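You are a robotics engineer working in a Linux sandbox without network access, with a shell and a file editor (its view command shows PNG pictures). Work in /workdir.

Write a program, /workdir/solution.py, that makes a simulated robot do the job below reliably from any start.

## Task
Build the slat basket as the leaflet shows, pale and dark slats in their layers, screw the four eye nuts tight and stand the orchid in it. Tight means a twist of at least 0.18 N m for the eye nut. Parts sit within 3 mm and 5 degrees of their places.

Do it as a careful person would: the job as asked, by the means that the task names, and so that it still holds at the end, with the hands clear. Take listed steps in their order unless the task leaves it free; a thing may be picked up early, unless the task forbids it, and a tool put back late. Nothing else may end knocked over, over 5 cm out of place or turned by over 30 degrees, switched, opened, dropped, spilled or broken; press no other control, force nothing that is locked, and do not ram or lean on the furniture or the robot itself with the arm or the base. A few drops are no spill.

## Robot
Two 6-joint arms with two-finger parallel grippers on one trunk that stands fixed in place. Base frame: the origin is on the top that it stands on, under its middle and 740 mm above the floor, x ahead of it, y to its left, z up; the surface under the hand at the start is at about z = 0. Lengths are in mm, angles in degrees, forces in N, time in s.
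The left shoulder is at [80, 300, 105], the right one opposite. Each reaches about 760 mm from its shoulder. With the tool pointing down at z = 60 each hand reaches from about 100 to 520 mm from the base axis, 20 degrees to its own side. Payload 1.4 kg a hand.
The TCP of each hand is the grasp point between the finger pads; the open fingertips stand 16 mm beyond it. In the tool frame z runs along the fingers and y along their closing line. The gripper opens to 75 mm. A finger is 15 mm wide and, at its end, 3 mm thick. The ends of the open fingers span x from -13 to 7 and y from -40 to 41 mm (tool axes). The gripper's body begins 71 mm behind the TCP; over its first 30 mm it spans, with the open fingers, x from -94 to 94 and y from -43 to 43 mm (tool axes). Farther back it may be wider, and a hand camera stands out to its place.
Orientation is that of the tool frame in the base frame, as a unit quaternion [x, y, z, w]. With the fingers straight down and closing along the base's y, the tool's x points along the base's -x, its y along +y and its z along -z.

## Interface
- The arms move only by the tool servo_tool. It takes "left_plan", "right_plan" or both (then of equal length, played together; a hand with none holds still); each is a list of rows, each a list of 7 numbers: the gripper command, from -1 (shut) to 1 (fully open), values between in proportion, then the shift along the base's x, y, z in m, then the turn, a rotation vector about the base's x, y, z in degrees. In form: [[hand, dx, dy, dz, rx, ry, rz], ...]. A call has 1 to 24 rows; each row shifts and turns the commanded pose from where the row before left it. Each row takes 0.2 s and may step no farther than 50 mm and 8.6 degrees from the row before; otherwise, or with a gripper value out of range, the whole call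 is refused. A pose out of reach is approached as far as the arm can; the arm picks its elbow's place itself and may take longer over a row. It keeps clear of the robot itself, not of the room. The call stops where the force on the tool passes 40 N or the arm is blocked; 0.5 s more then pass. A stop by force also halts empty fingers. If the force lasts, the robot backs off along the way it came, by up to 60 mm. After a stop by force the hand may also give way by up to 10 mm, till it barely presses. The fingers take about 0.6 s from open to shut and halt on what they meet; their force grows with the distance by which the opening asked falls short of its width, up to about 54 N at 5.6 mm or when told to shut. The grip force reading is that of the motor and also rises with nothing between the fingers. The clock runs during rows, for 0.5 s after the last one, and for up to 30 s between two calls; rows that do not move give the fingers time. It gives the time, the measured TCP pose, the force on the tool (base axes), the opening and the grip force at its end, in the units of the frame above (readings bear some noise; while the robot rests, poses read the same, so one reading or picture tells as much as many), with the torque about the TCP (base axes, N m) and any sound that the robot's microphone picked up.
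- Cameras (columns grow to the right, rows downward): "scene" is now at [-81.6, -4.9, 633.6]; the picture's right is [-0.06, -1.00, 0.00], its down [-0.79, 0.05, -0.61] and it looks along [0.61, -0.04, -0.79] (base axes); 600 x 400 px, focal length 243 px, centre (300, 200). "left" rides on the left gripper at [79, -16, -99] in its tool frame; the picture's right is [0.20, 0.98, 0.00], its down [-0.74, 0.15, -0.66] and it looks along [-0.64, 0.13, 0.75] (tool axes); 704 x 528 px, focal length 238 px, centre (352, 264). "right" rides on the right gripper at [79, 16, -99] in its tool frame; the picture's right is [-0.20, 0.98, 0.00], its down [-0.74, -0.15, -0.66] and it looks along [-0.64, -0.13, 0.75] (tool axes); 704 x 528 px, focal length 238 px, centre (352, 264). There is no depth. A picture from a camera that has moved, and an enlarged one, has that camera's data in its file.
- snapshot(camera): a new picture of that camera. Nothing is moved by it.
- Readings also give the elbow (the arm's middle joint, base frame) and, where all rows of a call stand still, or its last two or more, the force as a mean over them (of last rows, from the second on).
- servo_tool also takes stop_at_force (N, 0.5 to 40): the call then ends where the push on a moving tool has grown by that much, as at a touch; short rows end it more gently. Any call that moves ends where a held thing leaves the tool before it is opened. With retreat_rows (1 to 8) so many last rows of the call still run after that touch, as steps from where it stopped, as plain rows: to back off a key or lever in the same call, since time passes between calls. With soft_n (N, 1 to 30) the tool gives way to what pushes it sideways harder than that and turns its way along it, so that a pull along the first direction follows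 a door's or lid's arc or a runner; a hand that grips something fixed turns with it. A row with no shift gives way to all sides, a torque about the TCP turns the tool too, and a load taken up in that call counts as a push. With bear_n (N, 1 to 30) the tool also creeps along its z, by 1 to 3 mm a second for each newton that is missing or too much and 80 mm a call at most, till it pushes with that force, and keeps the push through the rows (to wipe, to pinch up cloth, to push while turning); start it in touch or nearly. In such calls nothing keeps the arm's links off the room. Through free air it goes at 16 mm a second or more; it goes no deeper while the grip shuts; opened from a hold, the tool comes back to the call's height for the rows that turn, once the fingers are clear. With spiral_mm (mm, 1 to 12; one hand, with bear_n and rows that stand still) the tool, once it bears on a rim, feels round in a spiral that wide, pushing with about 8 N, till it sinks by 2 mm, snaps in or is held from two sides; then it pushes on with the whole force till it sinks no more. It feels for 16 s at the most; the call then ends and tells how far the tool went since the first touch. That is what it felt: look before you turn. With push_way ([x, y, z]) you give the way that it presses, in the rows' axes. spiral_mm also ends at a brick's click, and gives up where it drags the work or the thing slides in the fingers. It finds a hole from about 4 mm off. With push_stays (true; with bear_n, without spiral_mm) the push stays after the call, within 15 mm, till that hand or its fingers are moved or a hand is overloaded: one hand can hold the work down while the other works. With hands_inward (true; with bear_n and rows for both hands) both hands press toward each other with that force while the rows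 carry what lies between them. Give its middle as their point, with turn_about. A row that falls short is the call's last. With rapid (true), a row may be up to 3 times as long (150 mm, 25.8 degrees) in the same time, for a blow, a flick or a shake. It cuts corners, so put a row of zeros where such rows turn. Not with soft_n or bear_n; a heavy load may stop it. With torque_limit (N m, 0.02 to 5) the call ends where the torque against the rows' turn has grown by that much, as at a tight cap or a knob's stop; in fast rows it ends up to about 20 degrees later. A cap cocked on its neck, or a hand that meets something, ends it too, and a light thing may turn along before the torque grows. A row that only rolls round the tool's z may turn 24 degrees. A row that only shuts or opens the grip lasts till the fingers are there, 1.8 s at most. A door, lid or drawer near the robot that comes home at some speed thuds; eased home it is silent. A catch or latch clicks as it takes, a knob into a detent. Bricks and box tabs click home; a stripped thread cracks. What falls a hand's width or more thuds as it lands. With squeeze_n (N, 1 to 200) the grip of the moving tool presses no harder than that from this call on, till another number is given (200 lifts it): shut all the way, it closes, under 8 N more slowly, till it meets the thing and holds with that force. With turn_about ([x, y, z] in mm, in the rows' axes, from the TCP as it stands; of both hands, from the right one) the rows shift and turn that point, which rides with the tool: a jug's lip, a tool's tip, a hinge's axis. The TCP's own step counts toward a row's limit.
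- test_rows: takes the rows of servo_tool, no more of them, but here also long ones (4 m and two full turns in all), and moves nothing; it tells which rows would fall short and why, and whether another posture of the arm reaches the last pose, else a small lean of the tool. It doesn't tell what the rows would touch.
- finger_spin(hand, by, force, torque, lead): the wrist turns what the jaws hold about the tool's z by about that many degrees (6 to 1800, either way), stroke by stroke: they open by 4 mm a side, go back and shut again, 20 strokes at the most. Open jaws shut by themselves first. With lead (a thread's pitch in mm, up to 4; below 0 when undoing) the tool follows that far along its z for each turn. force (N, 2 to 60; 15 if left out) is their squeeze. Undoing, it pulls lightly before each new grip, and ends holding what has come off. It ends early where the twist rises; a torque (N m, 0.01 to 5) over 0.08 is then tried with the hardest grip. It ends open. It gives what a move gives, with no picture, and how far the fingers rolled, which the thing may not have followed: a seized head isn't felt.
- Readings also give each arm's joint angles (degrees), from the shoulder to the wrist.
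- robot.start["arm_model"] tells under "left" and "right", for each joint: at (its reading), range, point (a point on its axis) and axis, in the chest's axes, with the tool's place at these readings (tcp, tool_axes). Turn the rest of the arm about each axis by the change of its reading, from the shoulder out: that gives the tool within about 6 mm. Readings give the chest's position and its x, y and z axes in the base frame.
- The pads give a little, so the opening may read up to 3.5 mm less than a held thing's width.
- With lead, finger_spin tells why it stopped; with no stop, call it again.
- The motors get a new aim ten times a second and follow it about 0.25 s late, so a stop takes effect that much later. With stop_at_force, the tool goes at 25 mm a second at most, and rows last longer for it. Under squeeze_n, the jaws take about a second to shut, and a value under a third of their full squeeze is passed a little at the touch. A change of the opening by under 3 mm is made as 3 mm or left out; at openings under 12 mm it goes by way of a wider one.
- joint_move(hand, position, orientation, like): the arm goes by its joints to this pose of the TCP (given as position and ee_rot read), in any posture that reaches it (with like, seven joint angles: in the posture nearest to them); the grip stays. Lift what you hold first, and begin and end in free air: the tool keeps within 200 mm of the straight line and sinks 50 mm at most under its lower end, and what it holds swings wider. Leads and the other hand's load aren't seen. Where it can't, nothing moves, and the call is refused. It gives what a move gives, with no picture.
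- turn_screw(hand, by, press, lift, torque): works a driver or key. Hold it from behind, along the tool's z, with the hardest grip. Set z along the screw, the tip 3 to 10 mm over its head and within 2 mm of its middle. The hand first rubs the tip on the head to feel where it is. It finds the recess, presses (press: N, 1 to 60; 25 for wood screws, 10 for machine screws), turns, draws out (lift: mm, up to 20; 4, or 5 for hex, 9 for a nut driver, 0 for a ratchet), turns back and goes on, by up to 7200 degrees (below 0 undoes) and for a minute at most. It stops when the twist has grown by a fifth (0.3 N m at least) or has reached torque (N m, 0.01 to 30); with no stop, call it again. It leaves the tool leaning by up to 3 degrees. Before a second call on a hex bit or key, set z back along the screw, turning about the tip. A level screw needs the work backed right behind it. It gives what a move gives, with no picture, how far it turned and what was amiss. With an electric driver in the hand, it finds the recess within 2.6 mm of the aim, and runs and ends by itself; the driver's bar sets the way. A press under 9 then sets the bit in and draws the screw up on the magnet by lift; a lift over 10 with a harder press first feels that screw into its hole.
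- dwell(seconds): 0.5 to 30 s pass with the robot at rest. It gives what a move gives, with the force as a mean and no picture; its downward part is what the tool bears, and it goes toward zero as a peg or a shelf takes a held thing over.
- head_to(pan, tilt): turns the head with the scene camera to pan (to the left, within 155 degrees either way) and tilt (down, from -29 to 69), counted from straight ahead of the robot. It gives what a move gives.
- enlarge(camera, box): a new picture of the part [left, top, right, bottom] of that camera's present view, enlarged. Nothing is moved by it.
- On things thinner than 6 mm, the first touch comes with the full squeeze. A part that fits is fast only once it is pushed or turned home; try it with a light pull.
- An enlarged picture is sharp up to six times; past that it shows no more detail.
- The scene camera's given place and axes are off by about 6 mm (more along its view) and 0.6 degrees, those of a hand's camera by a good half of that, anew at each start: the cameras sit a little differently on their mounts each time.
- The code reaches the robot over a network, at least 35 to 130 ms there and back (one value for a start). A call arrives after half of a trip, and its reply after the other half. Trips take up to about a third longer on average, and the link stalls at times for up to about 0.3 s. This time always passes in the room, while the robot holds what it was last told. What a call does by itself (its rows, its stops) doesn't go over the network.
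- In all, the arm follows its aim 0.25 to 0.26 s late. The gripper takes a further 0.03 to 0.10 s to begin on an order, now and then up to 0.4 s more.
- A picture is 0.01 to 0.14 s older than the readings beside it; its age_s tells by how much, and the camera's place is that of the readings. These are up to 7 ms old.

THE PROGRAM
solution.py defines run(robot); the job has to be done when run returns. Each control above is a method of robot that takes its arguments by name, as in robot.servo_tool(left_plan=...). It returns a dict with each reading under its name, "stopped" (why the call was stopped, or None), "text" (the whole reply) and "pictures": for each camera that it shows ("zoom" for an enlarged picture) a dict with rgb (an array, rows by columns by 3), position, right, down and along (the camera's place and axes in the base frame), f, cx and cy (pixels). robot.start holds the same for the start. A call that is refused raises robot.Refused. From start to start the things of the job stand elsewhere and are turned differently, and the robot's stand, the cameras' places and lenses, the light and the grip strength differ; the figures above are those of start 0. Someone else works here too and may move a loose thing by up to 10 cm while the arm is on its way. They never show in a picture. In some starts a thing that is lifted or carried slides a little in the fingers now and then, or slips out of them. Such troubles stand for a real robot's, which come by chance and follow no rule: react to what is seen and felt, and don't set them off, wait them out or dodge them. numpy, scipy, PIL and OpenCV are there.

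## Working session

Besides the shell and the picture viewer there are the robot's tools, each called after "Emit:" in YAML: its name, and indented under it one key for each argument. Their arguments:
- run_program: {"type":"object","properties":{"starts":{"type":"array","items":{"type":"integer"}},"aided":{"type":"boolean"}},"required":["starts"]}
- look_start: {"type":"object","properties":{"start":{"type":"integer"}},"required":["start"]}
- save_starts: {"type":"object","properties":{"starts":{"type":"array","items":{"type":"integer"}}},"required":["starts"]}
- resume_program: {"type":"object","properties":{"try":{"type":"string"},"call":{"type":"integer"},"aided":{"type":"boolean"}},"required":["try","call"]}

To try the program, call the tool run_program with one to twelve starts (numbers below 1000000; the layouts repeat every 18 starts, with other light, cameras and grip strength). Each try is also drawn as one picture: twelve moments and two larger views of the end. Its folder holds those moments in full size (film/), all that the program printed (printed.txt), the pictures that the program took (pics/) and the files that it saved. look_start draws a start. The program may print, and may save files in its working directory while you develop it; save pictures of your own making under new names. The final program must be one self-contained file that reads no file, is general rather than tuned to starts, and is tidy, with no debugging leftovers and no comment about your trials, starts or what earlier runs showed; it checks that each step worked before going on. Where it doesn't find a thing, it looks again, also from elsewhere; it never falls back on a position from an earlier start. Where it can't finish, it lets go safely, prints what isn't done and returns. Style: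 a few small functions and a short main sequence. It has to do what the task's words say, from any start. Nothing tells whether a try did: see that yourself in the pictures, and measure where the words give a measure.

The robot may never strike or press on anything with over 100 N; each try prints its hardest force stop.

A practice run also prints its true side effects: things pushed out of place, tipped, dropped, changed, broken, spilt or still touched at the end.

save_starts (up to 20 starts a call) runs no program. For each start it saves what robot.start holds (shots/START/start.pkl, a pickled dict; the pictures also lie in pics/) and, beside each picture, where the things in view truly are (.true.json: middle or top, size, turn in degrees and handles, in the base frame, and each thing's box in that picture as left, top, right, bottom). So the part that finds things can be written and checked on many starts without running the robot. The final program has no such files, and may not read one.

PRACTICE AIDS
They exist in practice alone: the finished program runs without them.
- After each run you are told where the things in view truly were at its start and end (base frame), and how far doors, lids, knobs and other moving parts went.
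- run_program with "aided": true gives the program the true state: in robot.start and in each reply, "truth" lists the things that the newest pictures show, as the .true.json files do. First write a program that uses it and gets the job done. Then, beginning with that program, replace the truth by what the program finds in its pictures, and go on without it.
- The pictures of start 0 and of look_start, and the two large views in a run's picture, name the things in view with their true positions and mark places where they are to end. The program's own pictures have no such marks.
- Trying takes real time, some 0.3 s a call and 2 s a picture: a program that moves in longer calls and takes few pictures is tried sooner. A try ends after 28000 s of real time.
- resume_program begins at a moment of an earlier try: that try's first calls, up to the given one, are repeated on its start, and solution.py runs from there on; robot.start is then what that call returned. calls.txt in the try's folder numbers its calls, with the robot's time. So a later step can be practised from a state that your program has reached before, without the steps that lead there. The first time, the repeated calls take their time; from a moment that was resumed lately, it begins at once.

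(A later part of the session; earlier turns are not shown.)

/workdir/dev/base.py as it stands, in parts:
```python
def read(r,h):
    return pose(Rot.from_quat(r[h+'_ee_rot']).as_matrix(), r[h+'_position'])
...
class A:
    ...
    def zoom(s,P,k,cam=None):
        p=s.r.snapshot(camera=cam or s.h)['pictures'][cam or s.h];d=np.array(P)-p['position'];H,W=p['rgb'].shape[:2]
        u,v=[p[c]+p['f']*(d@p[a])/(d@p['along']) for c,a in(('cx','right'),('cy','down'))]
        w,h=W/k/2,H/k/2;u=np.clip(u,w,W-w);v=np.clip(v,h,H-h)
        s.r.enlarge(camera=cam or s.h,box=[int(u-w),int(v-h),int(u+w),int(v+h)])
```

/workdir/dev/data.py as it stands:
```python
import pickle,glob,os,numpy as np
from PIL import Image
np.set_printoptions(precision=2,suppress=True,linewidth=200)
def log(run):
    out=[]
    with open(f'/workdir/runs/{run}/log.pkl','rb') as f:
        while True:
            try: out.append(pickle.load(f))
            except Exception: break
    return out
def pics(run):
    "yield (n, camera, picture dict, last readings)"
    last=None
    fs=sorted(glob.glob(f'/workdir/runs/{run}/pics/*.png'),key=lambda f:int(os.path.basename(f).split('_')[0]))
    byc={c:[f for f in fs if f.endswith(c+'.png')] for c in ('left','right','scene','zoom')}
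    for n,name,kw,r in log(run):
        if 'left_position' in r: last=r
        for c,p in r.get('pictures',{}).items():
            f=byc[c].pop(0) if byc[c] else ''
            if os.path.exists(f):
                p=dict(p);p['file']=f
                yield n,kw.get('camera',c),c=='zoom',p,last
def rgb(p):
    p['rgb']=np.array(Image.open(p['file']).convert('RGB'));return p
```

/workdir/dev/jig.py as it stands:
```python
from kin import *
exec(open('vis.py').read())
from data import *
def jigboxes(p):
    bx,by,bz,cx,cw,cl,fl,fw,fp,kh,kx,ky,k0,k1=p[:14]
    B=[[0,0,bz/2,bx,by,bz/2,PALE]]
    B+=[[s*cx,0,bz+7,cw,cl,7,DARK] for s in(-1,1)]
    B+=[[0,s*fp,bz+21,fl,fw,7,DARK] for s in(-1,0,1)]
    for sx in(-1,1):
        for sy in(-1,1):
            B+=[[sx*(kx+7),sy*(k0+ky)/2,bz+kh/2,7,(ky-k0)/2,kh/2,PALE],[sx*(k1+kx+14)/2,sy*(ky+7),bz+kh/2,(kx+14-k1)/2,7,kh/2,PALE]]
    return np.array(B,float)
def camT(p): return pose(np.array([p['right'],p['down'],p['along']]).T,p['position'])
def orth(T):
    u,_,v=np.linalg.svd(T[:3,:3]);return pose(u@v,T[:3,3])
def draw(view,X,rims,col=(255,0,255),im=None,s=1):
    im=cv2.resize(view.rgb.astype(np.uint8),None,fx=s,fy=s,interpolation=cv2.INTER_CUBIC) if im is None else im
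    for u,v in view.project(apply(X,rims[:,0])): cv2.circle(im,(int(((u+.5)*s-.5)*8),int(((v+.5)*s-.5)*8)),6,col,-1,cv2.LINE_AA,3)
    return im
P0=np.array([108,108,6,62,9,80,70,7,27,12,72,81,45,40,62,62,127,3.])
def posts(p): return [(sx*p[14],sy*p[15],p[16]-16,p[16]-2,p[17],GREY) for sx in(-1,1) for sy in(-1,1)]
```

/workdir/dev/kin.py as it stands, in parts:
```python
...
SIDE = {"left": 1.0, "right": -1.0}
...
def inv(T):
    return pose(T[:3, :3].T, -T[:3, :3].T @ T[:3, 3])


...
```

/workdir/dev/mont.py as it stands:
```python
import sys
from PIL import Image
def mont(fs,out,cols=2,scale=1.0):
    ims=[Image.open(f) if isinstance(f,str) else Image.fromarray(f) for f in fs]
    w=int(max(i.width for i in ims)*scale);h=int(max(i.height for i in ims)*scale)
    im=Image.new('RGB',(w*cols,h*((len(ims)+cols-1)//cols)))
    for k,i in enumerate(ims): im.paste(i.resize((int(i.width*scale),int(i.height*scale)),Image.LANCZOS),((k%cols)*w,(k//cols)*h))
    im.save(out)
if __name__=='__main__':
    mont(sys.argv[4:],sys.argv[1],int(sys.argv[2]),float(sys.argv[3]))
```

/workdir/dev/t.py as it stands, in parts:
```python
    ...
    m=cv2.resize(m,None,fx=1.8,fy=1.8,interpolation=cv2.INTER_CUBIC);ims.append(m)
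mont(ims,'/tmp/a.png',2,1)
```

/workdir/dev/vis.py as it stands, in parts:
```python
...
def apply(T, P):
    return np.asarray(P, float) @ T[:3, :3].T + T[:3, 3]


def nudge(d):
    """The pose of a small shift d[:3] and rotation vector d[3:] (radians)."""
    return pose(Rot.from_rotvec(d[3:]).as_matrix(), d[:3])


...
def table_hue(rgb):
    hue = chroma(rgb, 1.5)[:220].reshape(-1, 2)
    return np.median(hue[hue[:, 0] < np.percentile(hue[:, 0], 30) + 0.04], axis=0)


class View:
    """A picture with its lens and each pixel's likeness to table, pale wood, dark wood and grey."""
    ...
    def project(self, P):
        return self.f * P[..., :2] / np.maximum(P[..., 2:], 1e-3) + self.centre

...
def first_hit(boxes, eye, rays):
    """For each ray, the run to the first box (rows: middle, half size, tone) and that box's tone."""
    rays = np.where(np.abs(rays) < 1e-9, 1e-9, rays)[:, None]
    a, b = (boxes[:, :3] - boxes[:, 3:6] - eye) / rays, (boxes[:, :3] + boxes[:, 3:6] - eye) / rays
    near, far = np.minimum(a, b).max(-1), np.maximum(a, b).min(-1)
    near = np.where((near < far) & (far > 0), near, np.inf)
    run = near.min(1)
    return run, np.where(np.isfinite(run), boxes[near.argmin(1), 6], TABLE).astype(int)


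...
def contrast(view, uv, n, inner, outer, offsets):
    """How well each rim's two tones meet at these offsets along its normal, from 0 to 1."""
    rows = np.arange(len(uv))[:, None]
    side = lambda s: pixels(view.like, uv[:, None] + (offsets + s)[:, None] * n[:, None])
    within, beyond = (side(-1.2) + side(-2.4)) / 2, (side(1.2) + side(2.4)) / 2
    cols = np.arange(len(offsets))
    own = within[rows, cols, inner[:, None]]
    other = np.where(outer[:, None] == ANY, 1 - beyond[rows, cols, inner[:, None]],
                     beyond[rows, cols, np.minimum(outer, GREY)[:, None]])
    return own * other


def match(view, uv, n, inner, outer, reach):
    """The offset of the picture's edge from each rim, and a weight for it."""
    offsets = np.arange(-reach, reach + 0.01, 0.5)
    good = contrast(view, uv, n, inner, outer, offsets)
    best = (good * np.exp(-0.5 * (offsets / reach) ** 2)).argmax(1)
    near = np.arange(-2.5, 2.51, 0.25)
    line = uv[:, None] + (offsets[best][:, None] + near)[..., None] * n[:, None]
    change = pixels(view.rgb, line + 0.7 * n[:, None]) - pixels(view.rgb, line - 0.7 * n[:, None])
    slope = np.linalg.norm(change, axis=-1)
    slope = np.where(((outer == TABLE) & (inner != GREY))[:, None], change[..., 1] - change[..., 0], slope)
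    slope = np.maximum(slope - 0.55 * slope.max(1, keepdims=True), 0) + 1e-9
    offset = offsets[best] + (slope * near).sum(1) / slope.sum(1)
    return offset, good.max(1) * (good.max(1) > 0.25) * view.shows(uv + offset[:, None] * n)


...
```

```bash
cd /workdir/dev; cat > /tmp/f.py <<'E'
import sys; sys.path.insert(0,'/workdir/dev')
import os; os.chdir('/workdir/dev')
from jig import *
from mont import mont
exec(open('base.py').read())
from scipy.optimize import least_squares
O=[];ims=[]
for i in range(18):
    s=pickle.load(open(f'/workdir/shots/{i}/start.pkl','rb'))
    for h in SIDE:
        p=s['pictures'][h];v=View(p,table_hue(p['rgb']));M=inv(read(s,h))@orth(camT(p));w=s[h+'_width']/2
        lum=cv2.resize(v.rgb[...,1],None,fx=4,fy=4,interpolation=cv2.INTER_CUBIC)
        got=[]
        for sg in(-1,1):
            a,b=v.project(apply(inv(M),[[3,sg*(w+1.5),16],[-3,sg*(w+5),-5]]))
            d=(a-b)/np.linalg.norm(a-b)
            u0,v0=((a+.5)*4).astype(int)-[80,70];cr=cv2.GaussianBlur(lum[v0:v0+200,u0:u0+160],(0,0),1.5)
            fing=np.percentile(cr[150:],8);bg=np.median(cr[:60])
            m=(cr<(fing+bg)/2).astype(np.uint8);n,l,st,_=cv2.connectedComponentsWithStats(m)
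            k=np.bincount(l[-1][l[-1]>0]).argmax();yy,xx=np.nonzero(l==k);P=np.c_[xx,yy];t=P@d;tip=P[t>t.max()-3].mean(0);tip=tip+d*(t.max()-tip@d)
            got.append((tip+[u0,v0]+.5)/4-.5)
            im=np.repeat(np.clip(cr*2,0,255)[...,None],3,2).astype(np.uint8);cv2.circle(im,tuple(tip.astype(int)),3,(255,0,0),-1);ims.append(im)
        O.append((i,h,M,w,np.array(got),v))
mont(ims,'/tmp/a.png',12,.8)
R=[]
for i,h,M,w,got,v in O:
    r=least_squares(lambda d:np.r_[(v.project(apply(inv(M@nudge(d)),[[3,-w-1.5,16],[3,w+1.5,16]]))-got).ravel()/.3,d[3:]/.005],np.zeros(6))
    R.append(r.x[:3]);print(i,h,round(2*w,1),r.x[:3],np.degrees(r.x[3:]),round(r.cost,1))
R=np.array(R);print(np.median(R[::2],0),np.median(R[1::2],0),R.std(0))
E
python3 /tmp/f.py
```

```text
0 left 75.1 [0.44 2.39 9.16] [ 0.02  0.03 -0.2 ] 0.3
0 right 75.1 [ 1.36  2.94 -3.39] [-0.02  0.02 -0.14] 0.2
1 left 74.9 [4.29 1.32 5.12] [ 0.02  0.02 -0.14] 0.2
1 right 74.9 [-0.95  1.88 -7.15] [ 0.   -0.    0.03] 0.0
2 left 75.0 [-0.13  5.06 -0.87] [ 0.04  0.06 -0.33] 1.0
2 right 75.0 [0.43 3.22 2.09] [ 0.02 -0.04  0.23] 0.4
3 left 75.1 [ 2.   -0.16  0.65] [ 0.01  0.01 -0.09] 0.1
3 right 75.1 [ 0.71  2.93 -4.05] [ 0.01 -0.01  0.07] 0.0
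4 left 74.9 [-0.05  3.85  4.73] [-0.   -0.01  0.04] 0.0
4 right 74.9 [1.05 1.79 1.16] [ 0.06 -0.09  0.58] 3.0
5 left 75.0 [  6.49   7.41 -34.24] [-0.43 -0.62  3.84] 150.3
5 right 75.0 [ 4.94  2.73 12.04] [-0.51  0.86 -4.77] 191.5
6 left 75.0 [ 1.79 -0.22 -1.62] [ 0.01  0.01 -0.05] 0.0
6 right 75.0 [-1.03  5.23 -3.2 ] [ 0.01 -0.01  0.06] 0.0
7 left 75.1 [-1.76 -0.54 -4.87] [ 0.04  0.05 -0.37] 1.2
7 right 75.1 [3.03 1.35 1.87] [ 0.01 -0.02  0.09] 0.1
8 left 75.0 [  5.28   1.47 -33.08] [ 0.18  0.2  -1.54] 23.8
8 right 75.0 [ -1.21   7.04 -10.14] [-0.43  0.7  -3.97] 144.9
9 left 75.0 [-0.08 -0.04  1.75] [ 0.02  0.03 -0.17] 0.3
9 right 75.0 [ 1.31 -0.93 -1.83] [ 0.02 -0.02  0.14] 0.2
10 left 75.1 [ 1.1   3.78 -6.16] [-0.67 -1.    6.14] 339.7
10 right 75.1 [1.7  3.3  0.77] [ 0.09 -0.13  0.8 ] 5.6
11 left 75.1 [  5.73   4.05 -27.85] [ 0.2   0.26 -1.77] 30.8
11 right 75.1 [ 0.49  3.16 -0.56] [ 0.03 -0.04  0.24] 0.5
12 left 74.9 [ 2.73 -0.6  -0.45] [-0.01 -0.02  0.12] 0.1
12 right 74.9 [-0.72 -1.95  1.06] [ 0.06 -0.07  0.53] 2.5
13 left 75.2 [ 1.92  3.61 13.2 ] [ 0.46  0.83 -4.34] 159.1
13 right 75.2 [-1.46 -1.11 -2.61] [ 0.01 -0.02  0.13] 0.1
14 left 75.1 [2.06 3.2  2.66] [ 0.03  0.05 -0.27] 0.6
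14 right 75.1 [-0.35  2.11 -4.16] [ 0.02 -0.03  0.17] 0.3
15 left 74.9 [-2.12  2.27  8.94] [ 0.31  0.48 -2.77] 65.6
15 right 74.9 [  1.65   2.41 -15.35] [-0.08  0.11 -0.71] 4.7
16 left 75.0 [-1.01  0.55 -1.78] [ 0.01  0.02 -0.12] 0.1
16 right 75.0 [ 1.48  5.22 -0.2 ] [ 0.05 -0.08  0.45] 1.8
17 left 75.0 [-0.21  1.73  0.49] [ 0.02  0.03 -0.16] 0.2
17 right 75.0 [ -8.45  11.54 -13.41] [ 0.2  -0.39  1.92] 34.4
[1.45 2.   0.02] [ 0.6   2.83 -2.22] [ 2.63  2.64 10.48]
```

View /tmp/a.png

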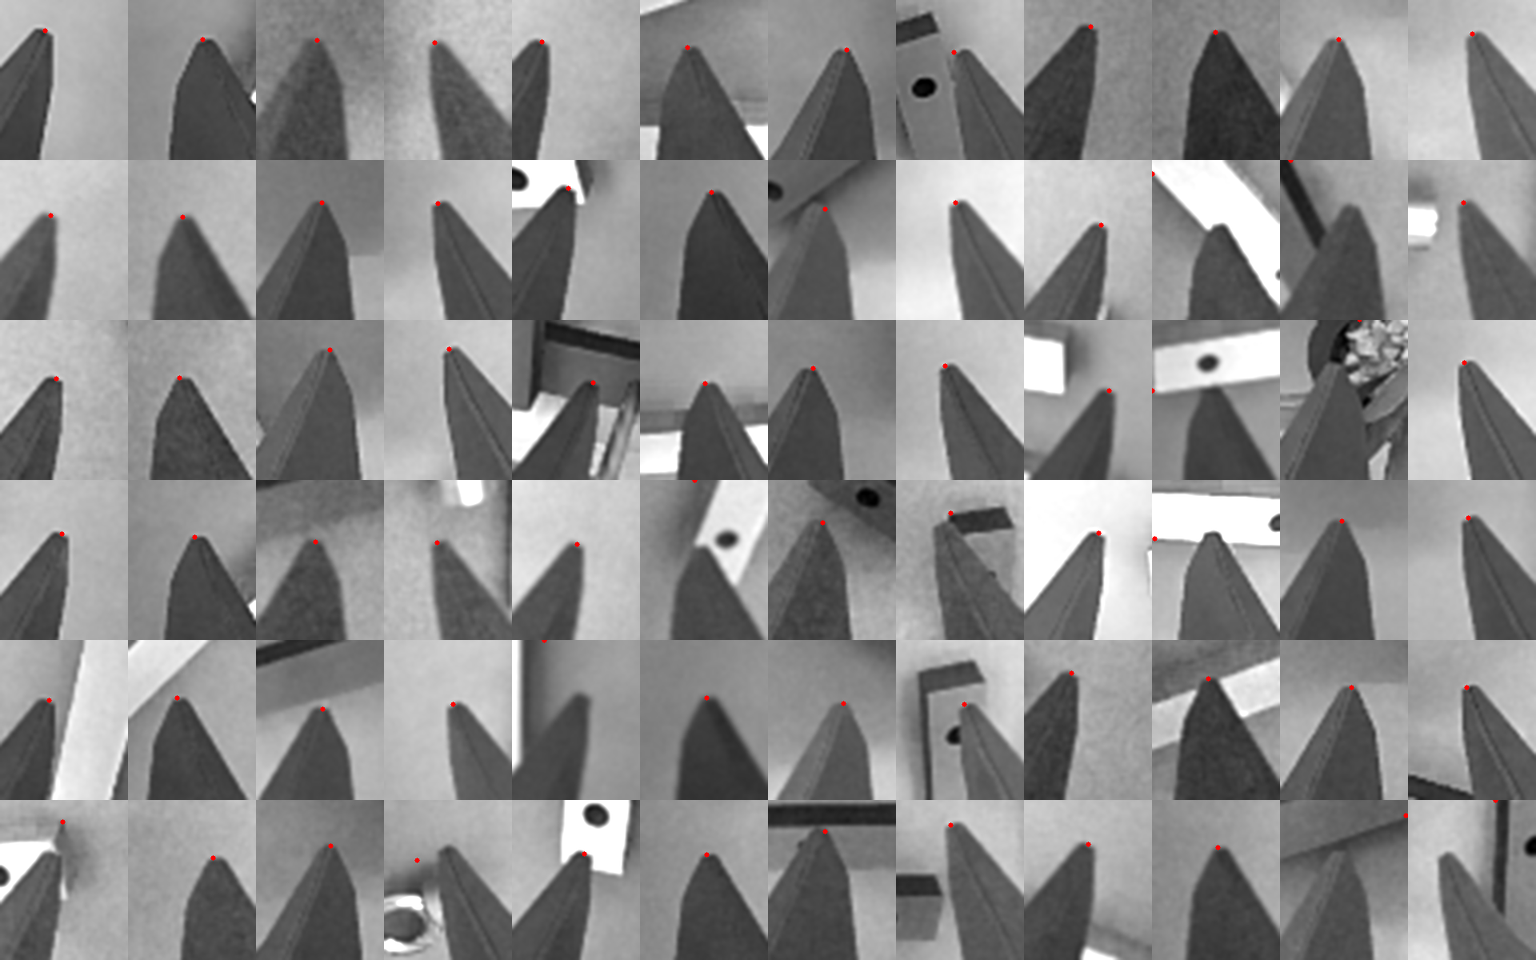

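```bash
mkdir -p /workdir/dev/src; cd /workdir/dev/src
cat > 10_geometry.py <<'E'
"""Builds the slat basket, screws its eye nuts tight and stands the orchid in it.

Lengths are in mm. Poses are 4 x 4 matrices, in the base frame unless told otherwise.
"""
import itertools

import cv2
import numpy as np
from scipy.spatial.transform import Rotation as Rot


class Mishap(Exception):
    """A step that did not work."""


# ---------------------------------------------------------------- geometry

AXES, DEG = np.eye(3), np.pi / 180


def rx(a):
    c, s = np.cos(a), np.sin(a)
    return np.array([[1, 0, 0], [0, c, -s], [0, s, c]])


def ry(a):
    c, s = np.cos(a), np.sin(a)
    return np.array([[c, 0, s], [0, 1, 0], [-s, 0, c]])


def rz(a):
    c, s = np.cos(a), np.sin(a)
    return np.array([[c, -s, 0], [s, c, 0], [0, 0, 1]])


def pose(R=AXES, p=(0, 0, 0)):
    T = np.eye(4)
    T[:3, :3], T[:3, 3] = R, p
    return T


def shift(x=0.0, y=0.0, z=0.0):
    return pose(p=(x, y, z))


def level(x, y, z, yaw):
    return pose(rz(yaw), (x, y, z))


def inv(T):
    return pose(T[:3, :3].T, -T[:3, :3].T @ T[:3, 3])


def apply(T, P):
    return np.asarray(P, float) @ T[:3, :3].T + T[:3, 3]


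def nudge(d):
    """The pose of a shift d[:3] and a rotation vector d[3:]."""
    return pose(Rot.from_rotvec(d[3:]).as_matrix(), d[:3])


def twist(T):
    return np.r_[T[:3, 3], Rot.from_matrix(T[:3, :3]).as_rotvec()]


def heading(T):
    return np.arctan2(T[1, 0], T[0, 0])


def apart(A, B):
    return np.linalg.norm(A[:3, 3] - B[:3, 3])


def turned(A, B):
    return np.linalg.norm(twist(inv(A) @ B)[3:])


def between(A, B, share):
    """The pose at this share of the straight way from A to B."""
    return A @ nudge(share * twist(inv(A) @ B))


def unit(v):
    return v / (np.linalg.norm(v, axis=-1, keepdims=True) + 1e-9)


def grid(*ranges):
    return np.array(list(itertools.product(*ranges)), float)


def circle(radius, z=0.0, count=24):
    a = np.arange(count) * 2 * np.pi / count
    return np.c_[radius * np.cos(a), radius * np.sin(a), np.full(count, z)]


def corners(box):
    """The corners of a box given as middle and half size."""
    return box[:3] + box[3:6] * grid(*3 * [(-1, 1)])


def spread(mm, degrees):
    """The information of a pose that is known this well along and about each axis."""
    return np.diag(np.r_[np.ones(3) * mm, np.ones(3) * degrees * DEG] ** -2.0)


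# ---------------------------------------------------------------- the arms' build

SIDE = {"left": 1.0, "right": -1.0}
FOOT = {hand: np.array([60.0, 300.0 * side, 105.0]) for hand, side in SIDE.items()}
UPPER, FORE, WRIST, HAND, CRANK, FORE_BEND = 264.0, 252.3, 74.0, 166.3, 44.0, 13.76 * DEG
LOW = np.array([-148.0, -88.0, 2.0, -88.0, 2.0, -118.0]) * DEG
HIGH = np.array([173.0, 118.0, 175.0, 88.0, 178.0, 118.0]) * DEG
OPEN, TIP = 75.0, 16.0
FINGER = np.array([[16, -4, 6.5, 3], [6, -12.5, 7, 5], [-12, -25, 7.5, 11], [-39, -45, 8, 22], [-58, -85, 8, 27],
                   [-70, -85, 8, 23]])  # cuts through a finger: z, least x, most x, thickness
PALM = np.array([[-37, 0, -82, 57, 43, 19], [-44, 0, -115, 33, 33, 14]], float)


def chain(hand, q):
    """The places and axes of the six joints, and the tool's pose, at the joint angles q."""
    s, R = SIDE[hand], rz(-SIDE[hand] * q[0])
    shoulder = FOOT[hand] + 20.0 * R[:, 0]
    elbow = shoulder + UPPER * (R @ ry(q[1]))[:, 2]
    wrist = elbow + FORE * (R @ ry(q[1] + q[2] - FORE_BEND))[:, 2]
    W = R @ ry(q[1] + q[2] + q[3])
    H = W @ rx(-s * (q[4] - np.pi / 2)) @ rz(-s * q[5])
    knuckle = wrist + WRIST * W[:, 2]
    places = np.array([FOOT[hand], shoulder, elbow, wrist, knuckle, knuckle])
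    axes = np.array([-s * AXES[2], R[:, 1], R[:, 1], R[:, 1], -s * W[:, 0], -s * H[:, 2]])
    return places, axes, pose(H, knuckle + H @ [CRANK, 0, HAND])


def fk(hand, q):
    return chain(hand, q)[2]


def ik(hand, T):
    """The joint angles for a tool pose; beyond the links' length the elbow comes out straight."""
    s = SIDE[hand]
    knuckle = T[:3, 3] - T[:3, :3] @ [CRANK, 0, HAND] - FOOT[hand]
    azimuth = np.arctan2(knuckle[1], knuckle[0])
    R = rz(-azimuth) @ T[:3, :3]
    pitch = np.arctan2(R[0, 2], R[2, 2]) % (2 * np.pi)
    r, z = np.hypot(*knuckle[:2]) - 20.0 - WRIST * np.sin(pitch), knuckle[2] - WRIST * np.cos(pitch)
    bend = np.arccos(np.clip((r * r + z * z - UPPER ** 2 - FORE ** 2) / (2 * UPPER * FORE), -1, 1))
    lift = np.arctan2(r, z) - np.arctan2(FORE * np.sin(bend), UPPER + FORE * np.cos(bend))
    return np.array([-s * azimuth, lift, bend + FORE_BEND, pitch - lift - bend - FORE_BEND,
                     np.pi / 2 + s * np.arcsin(np.clip(R[1, 2], -1, 1)), -s * np.arctan2(R[1, 0], R[1, 1])])


def leeway(q):
    """Degrees left to the nearest joint limit or to a nearly straight elbow."""
    return min((q - LOW).min(), (HIGH - q).min(), q[2] - FORE_BEND - 0.25) / DEG


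def weight_torques(hand, q):
    """What the links' weight puts on each joint, in N m."""
    places, axes, T = chain(hand, q)
    middles = np.array([places[1:3].mean(0), places[2:4].mean(0), places[3], places[4], apply(T, [-35, 0, -95])])
    borne = np.array([1.4, 1.0, 0.4, 0.4, 0.7]) * (np.arange(6)[:, None] <= [1, 2, 2, 3, 5])
    lever = borne @ middles - borne.sum(1, keepdims=True) * places
    return -9.81e-3 * (axes[:, 0] * lever[:, 1] - axes[:, 1] * lever[:, 0])


def pointing(yaw, tilt, lean=0.0):
    """The tool's axes with the fingers tilted from straight down toward this yaw (degrees)."""
    return rz(yaw * DEG) @ ry((180 - tilt) * DEG) @ rx(lean * DEG)


def finger_cut(z, count):
    """Points round the cut at z through the finger on the +y side, with shut jaws."""
    least, most, thick = (np.interp(-z, -FINGER[:, 0], FINGER[:, k]) for k in (1, 2, 3))
    return grid(np.linspace(least, most, count), (0, thick), [z])


def both_fingers(points, opening):
    one = points + np.eye(points.shape[1])[1] * opening / 2
    return one, one * (1 - 2 * np.eye(points.shape[1])[1])


def hand_hulls(opening):
    """The gripper as convex parts in the tool's frame."""
    parts = [np.r_[finger_cut(a, 2), finger_cut(b, 2)] for a, b in zip(FINGER[:, 0], FINGER[1:, 0])]
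    return [f for part in parts for f in both_fingers(part, opening)] + [corners(box) for box in PALM]


def balls(points, radius):
    return np.c_[points, np.full(len(points), radius)]


FINGER_BALLS = balls(np.concatenate([finger_cut(z, 3 + int(16 - z) // 9) for z in (16, 12, 7, 1, *range(-6, -71, -8))]), 0)
PALM_BALLS = np.r_[balls(grid(np.linspace(-86, 6, 8), np.linspace(-35, 35, 6), (-79, -93)), 9),
                   balls(grid([-44], [0], (-115, -140, -165)), 36)]


def hand_balls(hand, opening):
    """The gripper, its camera and the camera's boom as balls in the tool's frame."""
    lens = [79, -16 * SIDE[hand], -101]
    return np.r_[(*both_fingers(FINGER_BALLS, opening), PALM_BALLS, balls(np.linspace([-14, 0, -125], lens, 12), 8),
                  balls([lens], 17))]


def link_balls(places):
    return balls(np.concatenate([np.linspace(a, b, 6) for a, b in zip(places[1:4], places[2:5])]), 48)
E
cat > 20_vision.py <<'E'


# ---------------------------------------------------------------- pictures

TABLE, PALE, DARK, GREY, LEAF, ANY = range(6)
HUES = np.array([[0.0, 0.0], [0.29, 0.22], [0.45, 0.15], [0.11, -0.12], [-0.2, 0.6]], np.float32)


def chroma(rgb, blur=0.8):
    light = np.log(cv2.GaussianBlur(rgb.astype(np.float32), (0, 0), blur) + 4)
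    return light[..., :2] - light[..., 1:]


def table_hue(rgb):
    """The hue of the table, which is the greenest large thing under a hand."""
    hue = chroma(rgb, 1.5)[:220].reshape(-1, 2)
    return np.median(hue[hue[:, 0] < np.percentile(hue[:, 0], 30) + 0.04], axis=0)


def given_pose(picture):
    axes = Rot.from_matrix(np.array([picture["right"], picture["down"], picture["along"]]).T)
    return pose(axes.as_matrix(), picture["position"])


def pixels(image, uv):
    flat = uv.reshape(-1, uv.shape[-2], 2).astype(np.float32)
    out = cv2.remap(image, flat[..., 0], flat[..., 1], cv2.INTER_LINEAR, borderMode=cv2.BORDER_REPLICATE)
    return out.reshape(uv.shape[:-1] + image.shape[2:])


class Lens:
    """A camera at its pose, and the parts of its picture that are hidden."""

    def __init__(self, picture, camera):
        self.f, self.centre = picture["f"], np.array([picture["cx"], picture["cy"]]) - 0.5
        self.pose, self.hidden = camera, np.zeros(picture["rgb"].shape[:2], np.uint8)

    def project(self, P):
        return self.f * P[..., :2] / np.maximum(P[..., 2:], 1.0) + self.centre

    def spots(self, P):
        """Where points of the base frame lie in the picture."""
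        return self.project(apply(inv(self.pose), P))

    def rays(self, uv):
        return np.concatenate([(uv - self.centre) / self.f, np.ones_like(uv[..., :1])], -1)

    def ground(self, uv, z):
        """Where the rays of these pixels come down to the height z."""
        rays = self.rays(np.asarray(uv, float)) @ self.pose[:3, :3].T
        return self.pose[:3, 3] + rays * (z - self.pose[2, 3]) / np.minimum(rays[..., 2:], -1e-3)

    def shows(self, uv, border=3):
        h, w = self.hidden.shape
        u, v = np.moveaxis(np.round(np.clip(uv, -1, 9999)).astype(int), -1, 0)
        inside = (u >= border) & (v >= border) & (u < w - border) & (v < h - border)
        return inside & (self.hidden[v.clip(0, h - 1), u.clip(0, w - 1)] == 0)

    def hide(self, points, margin=1.0):
        """Leave out what the hull of these points covers, widened by a margin (mm)."""
        P = apply(inv(self.pose), points)
        P = P[P[:, 2] > 5]
        if len(P) > 2:
            hull = cv2.convexHull(np.clip(self.project(P), -9999, 9999).astype(np.int32))
            cv2.fillConvexPoly(self.hidden, hull, 1)
            cv2.polylines(self.hidden, [hull], True, 1, int(min(2 * margin * self.f / P[:, 2].mean(), 200)) + 3)


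class View(Lens):
    """A picture, with each pixel's likeness to the table, the two woods, grey things and leaves."""

    def __init__(self, picture, camera, tint):
        super().__init__(picture, camera)
        self.rgb = picture["rgb"].astype(np.float32)
        hue = chroma(self.rgb) - tint
        far = np.stack([((hue[..., 0] - a) / 0.06) ** 2 + ((hue[..., 1] - b) / 0.09) ** 2 for a, b in HUES])
        like = np.exp(-0.5 * np.minimum(far - far.min(0), 40)).astype(np.float32)
        self.tones = like / like.sum(0)
        self.like = np.dstack(self.tones[:4])


# ---------------------------------------------------------------- outlines
# A rim is a point on a body's outline, the outline's direction there and the way out of the body.

BEVEL = 1.0


def first_hit(boxes, eye, rays):
    """For each ray, the run to the first box (rows: middle, half size, tone) and that box's tone."""
    rays = np.where(np.abs(rays) < 1e-9, 1e-9, rays)[:, None]
    a, b = (boxes[:, :3] - boxes[:, 3:6] - eye) / rays, (boxes[:, :3] + boxes[:, 3:6] - eye) / rays
    near, far = np.minimum(a, b).max(-1), np.maximum(a, b).min(-1)
    near = np.where((near < far) & (far > 0), near, np.inf)
    run = near.min(1)
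    return run, np.where(np.isfinite(run), boxes[near.argmin(1), 6], TABLE).astype(int)


def rounded(core, way, hint, radius, eye):
    """The rims where the line of sight grazes a round edge about these core points."""
    out = unit(np.cross(way, core - eye))
    out = out * np.where((out * hint).sum(-1, keepdims=True) < 0, -1, 1)
    return np.stack([core + radius * out, np.broadcast_to(way, core.shape), out], 1)


def box_rims(box, eye, step, thin):
    """A box's outline, but for the edges behind a face that is seen under a thinner angle than this."""
    middle, half = box[:3], box[3:6] - BEVEL
    beyond = {(axis, sign): sign * (eye[axis] - middle[axis]) - half[axis] for axis in range(3) for sign in (-1, 1)}
    out, far = [np.zeros((0, 3, 3))], np.linalg.norm(eye - middle)
    for (axis, i, j), si, sj in itertools.product(itertools.permutations(range(3)), (-1, 1), (-1, 1)):
        if beyond[i, si] > 0 >= beyond[j, sj] and (j != 2 or 2 * half[j] * beyond[i, si] > thin * far ** 2):
            t = np.linspace(1.5 - half[axis], half[axis] - 1.5, max(3, int(2 * half[axis] / step)))
            corner = si * AXES[i] + sj * AXES[j]
            out.append(rounded(middle + corner * half + t[:, None] * AXES[axis], AXES[axis], corner, BEVEL, eye))
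    return np.concatenate(out)


def cone_rims(foot, top, radii, eye, count):
    """The two sides of an upright cylinder or slim cone."""
    core, side = np.linspace(foot, top, count), np.cross(AXES[2], np.subtract(foot, eye))
    return np.concatenate([rounded(core, AXES[2], s * side, np.linspace(*radii, count)[:, None], eye) for s in (-1, 1)])


def end_rims(radius, z, up, eye, count=36):
    """The round edge of a body's upper (up = 1) or lower (-1) end, where it is part of the outline."""
    out, core = circle(1, 0, count), circle(radius, z, count)
    keep = (((eye - core) * out).sum(1) > 0) != (up * (eye[2] - z) > 0)
    return rounded(core, np.cross(AXES[2], out), out + up * AXES[2], 0, eye)[keep]


def normals(view, X, rims):
    """Rims of a body at X (camera frame): their places, their pixels and their outward ways in the picture."""
    P = apply(X, rims[:, 0])
    uv = view.project(P)
    along, outward = (view.project(P + 0.1 * rims[:, k] @ X[:3, :3].T) - uv for k in (1, 2))
    n = unit(along[:, ::-1] * [1, -1])
    return P, uv, n * np.sign((n * outward).sum(1, keepdims=True))


def outline(view, X, boxes, posts=(), step=4.0):
    """The visible rims of boxes and grey posts at X, with the tones inside and outside of them."""
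    eye = inv(X)[:3, 3]
    parts = [(box_rims(box, eye, step, 4.0 / view.f), box[6]) for box in boxes]
    parts += [(cone_rims(foot, top, (radius, radius), eye, 7), GREY) for foot, top, radius in posts]
    rims = np.concatenate([r for r, _ in parts])
    inner = np.concatenate([np.full(len(r), tone, int) for r, tone in parts])
    P, uv, n = normals(view, X, rims)
    keep = (P[:, 2] > 20) & view.shows(uv) & (first_hit(boxes, eye, rims[:, 0] + 0.6 * rims[:, 2] - eye)[0] > 0.99)
    outer = [first_hit(boxes, eye, view.rays(uv + (s + 0.5 * view.f / P[:, 2:]) * n) @ X[:3, :3])[1] for s in (0.5, 3.0)]
    keep &= (outer[0] == outer[1]) & (outer[0] != inner)
    return rims[keep], inner[keep], outer[0][keep]


def grey_outline(view, X, rims):
    keep = view.shows(view.project(apply(X, rims[:, 0])))
    return rims[keep], np.full(keep.sum(), GREY), np.full(keep.sum(), ANY)


def contrast(view, uv, n, inner, outer, offsets):
    """How well each rim's two tones meet at these offsets along its normal, from 0 to 1."""
    def tones(steps):
        return sum(pixels(view.like, uv[:, None] + (offsets + s)[:, None] * n[:, None]) for s in steps) / len(steps)

    within, beyond, rows = tones((-1.2, -2.4)), tones((1.2, 2.4)), np.arange(len(uv))
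    other = np.where(outer[:, None] == ANY, 1 - beyond[rows, :, inner], beyond[rows, :, np.minimum(outer, GREY)])
    return within[rows, :, inner] * other


def match(view, uv, n, inner, outer, reach):
    """The offset of the picture's edge from each rim, and a weight for it."""
    offsets, near = np.arange(-reach, reach + 0.01, 0.5), np.arange(-2.5, 2.51, 0.25)
    good = contrast(view, uv, n, inner, outer, offsets)
    rough = offsets[(good * np.exp(-0.5 * (offsets / reach) ** 2)).argmax(1)]
    line = uv[:, None] + (rough[:, None] + near)[..., None] * n[:, None]
    change = pixels(view.rgb, line + 0.7 * n[:, None]) - pixels(view.rgb, line - 0.7 * n[:, None])
    wood_on_table = ((outer == TABLE) & (inner != GREY))[:, None]
    slope = np.where(wood_on_table, change[..., 1] - change[..., 0], np.linalg.norm(change, axis=-1))
    slope = np.maximum(slope - 0.55 * slope.max(1, keepdims=True), 0) + 1e-9
    offset = rough + (slope * near).sum(1) / slope.sum(1)
    return offset, good.max(1) * (good.max(1) > 0.25) * view.shows(uv + offset[:, None] * n)


class Fit:
    """A body moved from a guess till its edges lie on the picture's.

    prior is the information on the guess in the body's frame. Gives the pose, the information
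    that the picture added, the number of rims in view and the share of them that was found."""

    def __init__(self, view, guess, edges, prior, reaches=(8, 4, 2)):
        start = X = inv(view.pose) @ guess
        self.gained, self.share, self.count = np.zeros((6, 6)), 0.0, 0
        for reach in reaches:
            rims, inner, outer = edges(view, X)
            if len(rims) < 8:
                self.share = 0.0
                break
            _, uv, n = normals(view, X, rims)
            offset, weight = match(view, uv, n, inner, outer, reach)
            for scale in reach * np.array([0.7, 0.4, 0.3, 0.3]):
                P = apply(X, rims[:, 0])
                miss = offset + ((uv - view.project(P)) * n).sum(1)
                g = view.f / P[:, 2:] * np.c_[n, -(n * P[:, :2]).sum(1) / P[:, 2]] @ X[:3, :3]
                J, w = np.c_[g, np.cross(rims[:, 0], g)], weight / (1 + (miss / scale) ** 2) ** 2
                self.gained = J.T @ (w[:, None] * J)
                X = X @ nudge(np.linalg.solve(self.gained + prior, J.T @ (w * miss) - prior @ twist(inv(start) @ X)))
            self.share, self.count = np.mean((weight > 0) & (np.abs(miss) < 0.75 * reach)), len(rims)
        self.seen, self.pose = X, view.pose @ X


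def best_fit(view, guesses, edges, prior, reaches=(8, 4, 2)):
    return max((Fit(view, guess, edges, prior, reaches) for guess in guesses), key=lambda fit: fit.share)


def slide(view, guess, edges, reach):
    """Swing a body about the camera by up to reach pixels, to where its outline falls best on the picture."""
    X = inv(view.pose) @ guess
    rims, inner, outer = edges(view, X)
    if len(rims) < 8:
        return guess
    some = slice(None, None, len(rims) // 250 + 1)
    _, uv, n = normals(view, X, rims[some])
    moves, rows = grid(*2 * [np.arange(-reach, reach + 1, 2.0)]), np.arange(len(uv))
    soft = cv2.GaussianBlur(view.like, (0, 0), 1.5)
    own = pixels(soft, (uv - 3 * n)[:, None] + moves)[rows, :, inner[some]]
    other = pixels(soft, (uv + 3 * n)[:, None] + moves)[rows, :, np.minimum(outer[some], GREY)]
    a, b = unit(view.rays(uv.mean(0) + np.array([[0, 0], moves[(own * other).sum(0).argmax()]])))
    return view.pose @ nudge(np.r_[0, 0, 0, np.cross(a, b)]) @ X
E
cd ..; python3 - <<'E'
from data import *
for n,name,kw,r in log('007_start0')[:12]: print(n,name,{k:v for k,v in kw.items() if 'plan' not in k},list(r.get('pictures',{})), r.get('right_ee_rot'), r.get('right_joint angles'))
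print([ (r['pictures']) for n,name,kw,r in log('007_start0') if name=='enlarge'][5], [kw for n,name,kw,r in log('007_start0') if name=='enlarge'][5])
print(log('007_start0')[1][3]['text'])
E
```

```text
0 start {} ['scene', 'right', 'left'] [0.0, 1.0, -0.003, 0.0] [-54.7, 2.4, 0.0, 103.8, 73.6, 90.2, -54.7]
1 servo_tool {} [] [0.237, 0.957, -0.05, 0.157] [-56.5, -11.2, 0.0, 99.8, 74.1, 82.1, -27.5]
2 servo_tool {} [] [-0.536, 0.624, 0.355, 0.445] [32.0, -25.1, 0.0, 102.1, 42.0, 46.6, -22.9]
3 snapshot {'camera': 'scene'} ['scene'] None None
4 enlarge {'camera': 'scene', 'box': [217, 64, 457, 224]} ['zoom'] None None
5 snapshot {'camera': 'scene'} ['scene'] None None
6 enlarge {'camera': 'scene', 'box': [268, 124, 368, 190]} ['zoom'] None None
7 servo_tool {} [] [-0.363, 0.775, 0.105, 0.506] [64.1, -35.1, 0.0, 109.0, 46.7, 113.9, 0.1]
8 snapshot {'camera': 'scene'} ['scene'] None None
9 enlarge {'camera': 'scene', 'box': [232, 90, 472, 250]} ['zoom'] None None
10 snapshot {'camera': 'scene'} ['scene'] None None
11 enlarge {'camera': 'scene', 'box': [290, 142, 390, 208]} ['zoom'] None None
{'zoom': {'position': array([ 338.3, -406.7,  166.3]), 'right': array([0.16, 0.99, 0.02]), 'down': array([ 0.62, -0.12,  0.78]), 'along': array([ 0.77, -0.11, -0.63]), 'f': 1190.3, 'cx': 634.1, 'cy': 631.0, 'age_s': 0.018}} {'camera': 'right', 'box': [225, 138, 366, 243]}
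time: 1.8
left_position: [397.9, 296.5, 110.2]
left_ee_rot: [-0.001, 1.0, -0.003, -0.01]
left_contact_force: [-0.1, 0.2, -0.5]
left_ft_torque: [-0.04, 0.0, -0.04]
left_width: 75.1
left_grasp_force: 0.0
left_joint angles: [0.4, 25.8, 0.0, 76.5, 78.9, 89.6, 0.5]
left_elbow: [195.0, 299.0, 343.1]
right_position: [197.9, -504.4, 187.4]
right_ee_rot: [0.237, 0.957, -0.05, 0.157]
right_contact_force: [-0.5, 0.8, -3.6]
right_ft_torque: [-0.07, 0.01, 0.01]
right_width: 75.1
right_grasp_force: 0.0
right_joint angles: [-56.5, -11.2, 0.0, 99.8, 74.1, 82.1, -27.5]
right_elbow: [42.9, -274.0, 364.0]
right joints allow a turn about the tool's z of: [160.0, -90.0]
chest position: [0.1, 0.1, 105.0]
chest axes: [[1.0, 0.0, 0.0], [0.0, 1.0, 0.0], [0.0, 0.0, 1.0]]
head pan, tilt: [-3.5, 52.2]
```

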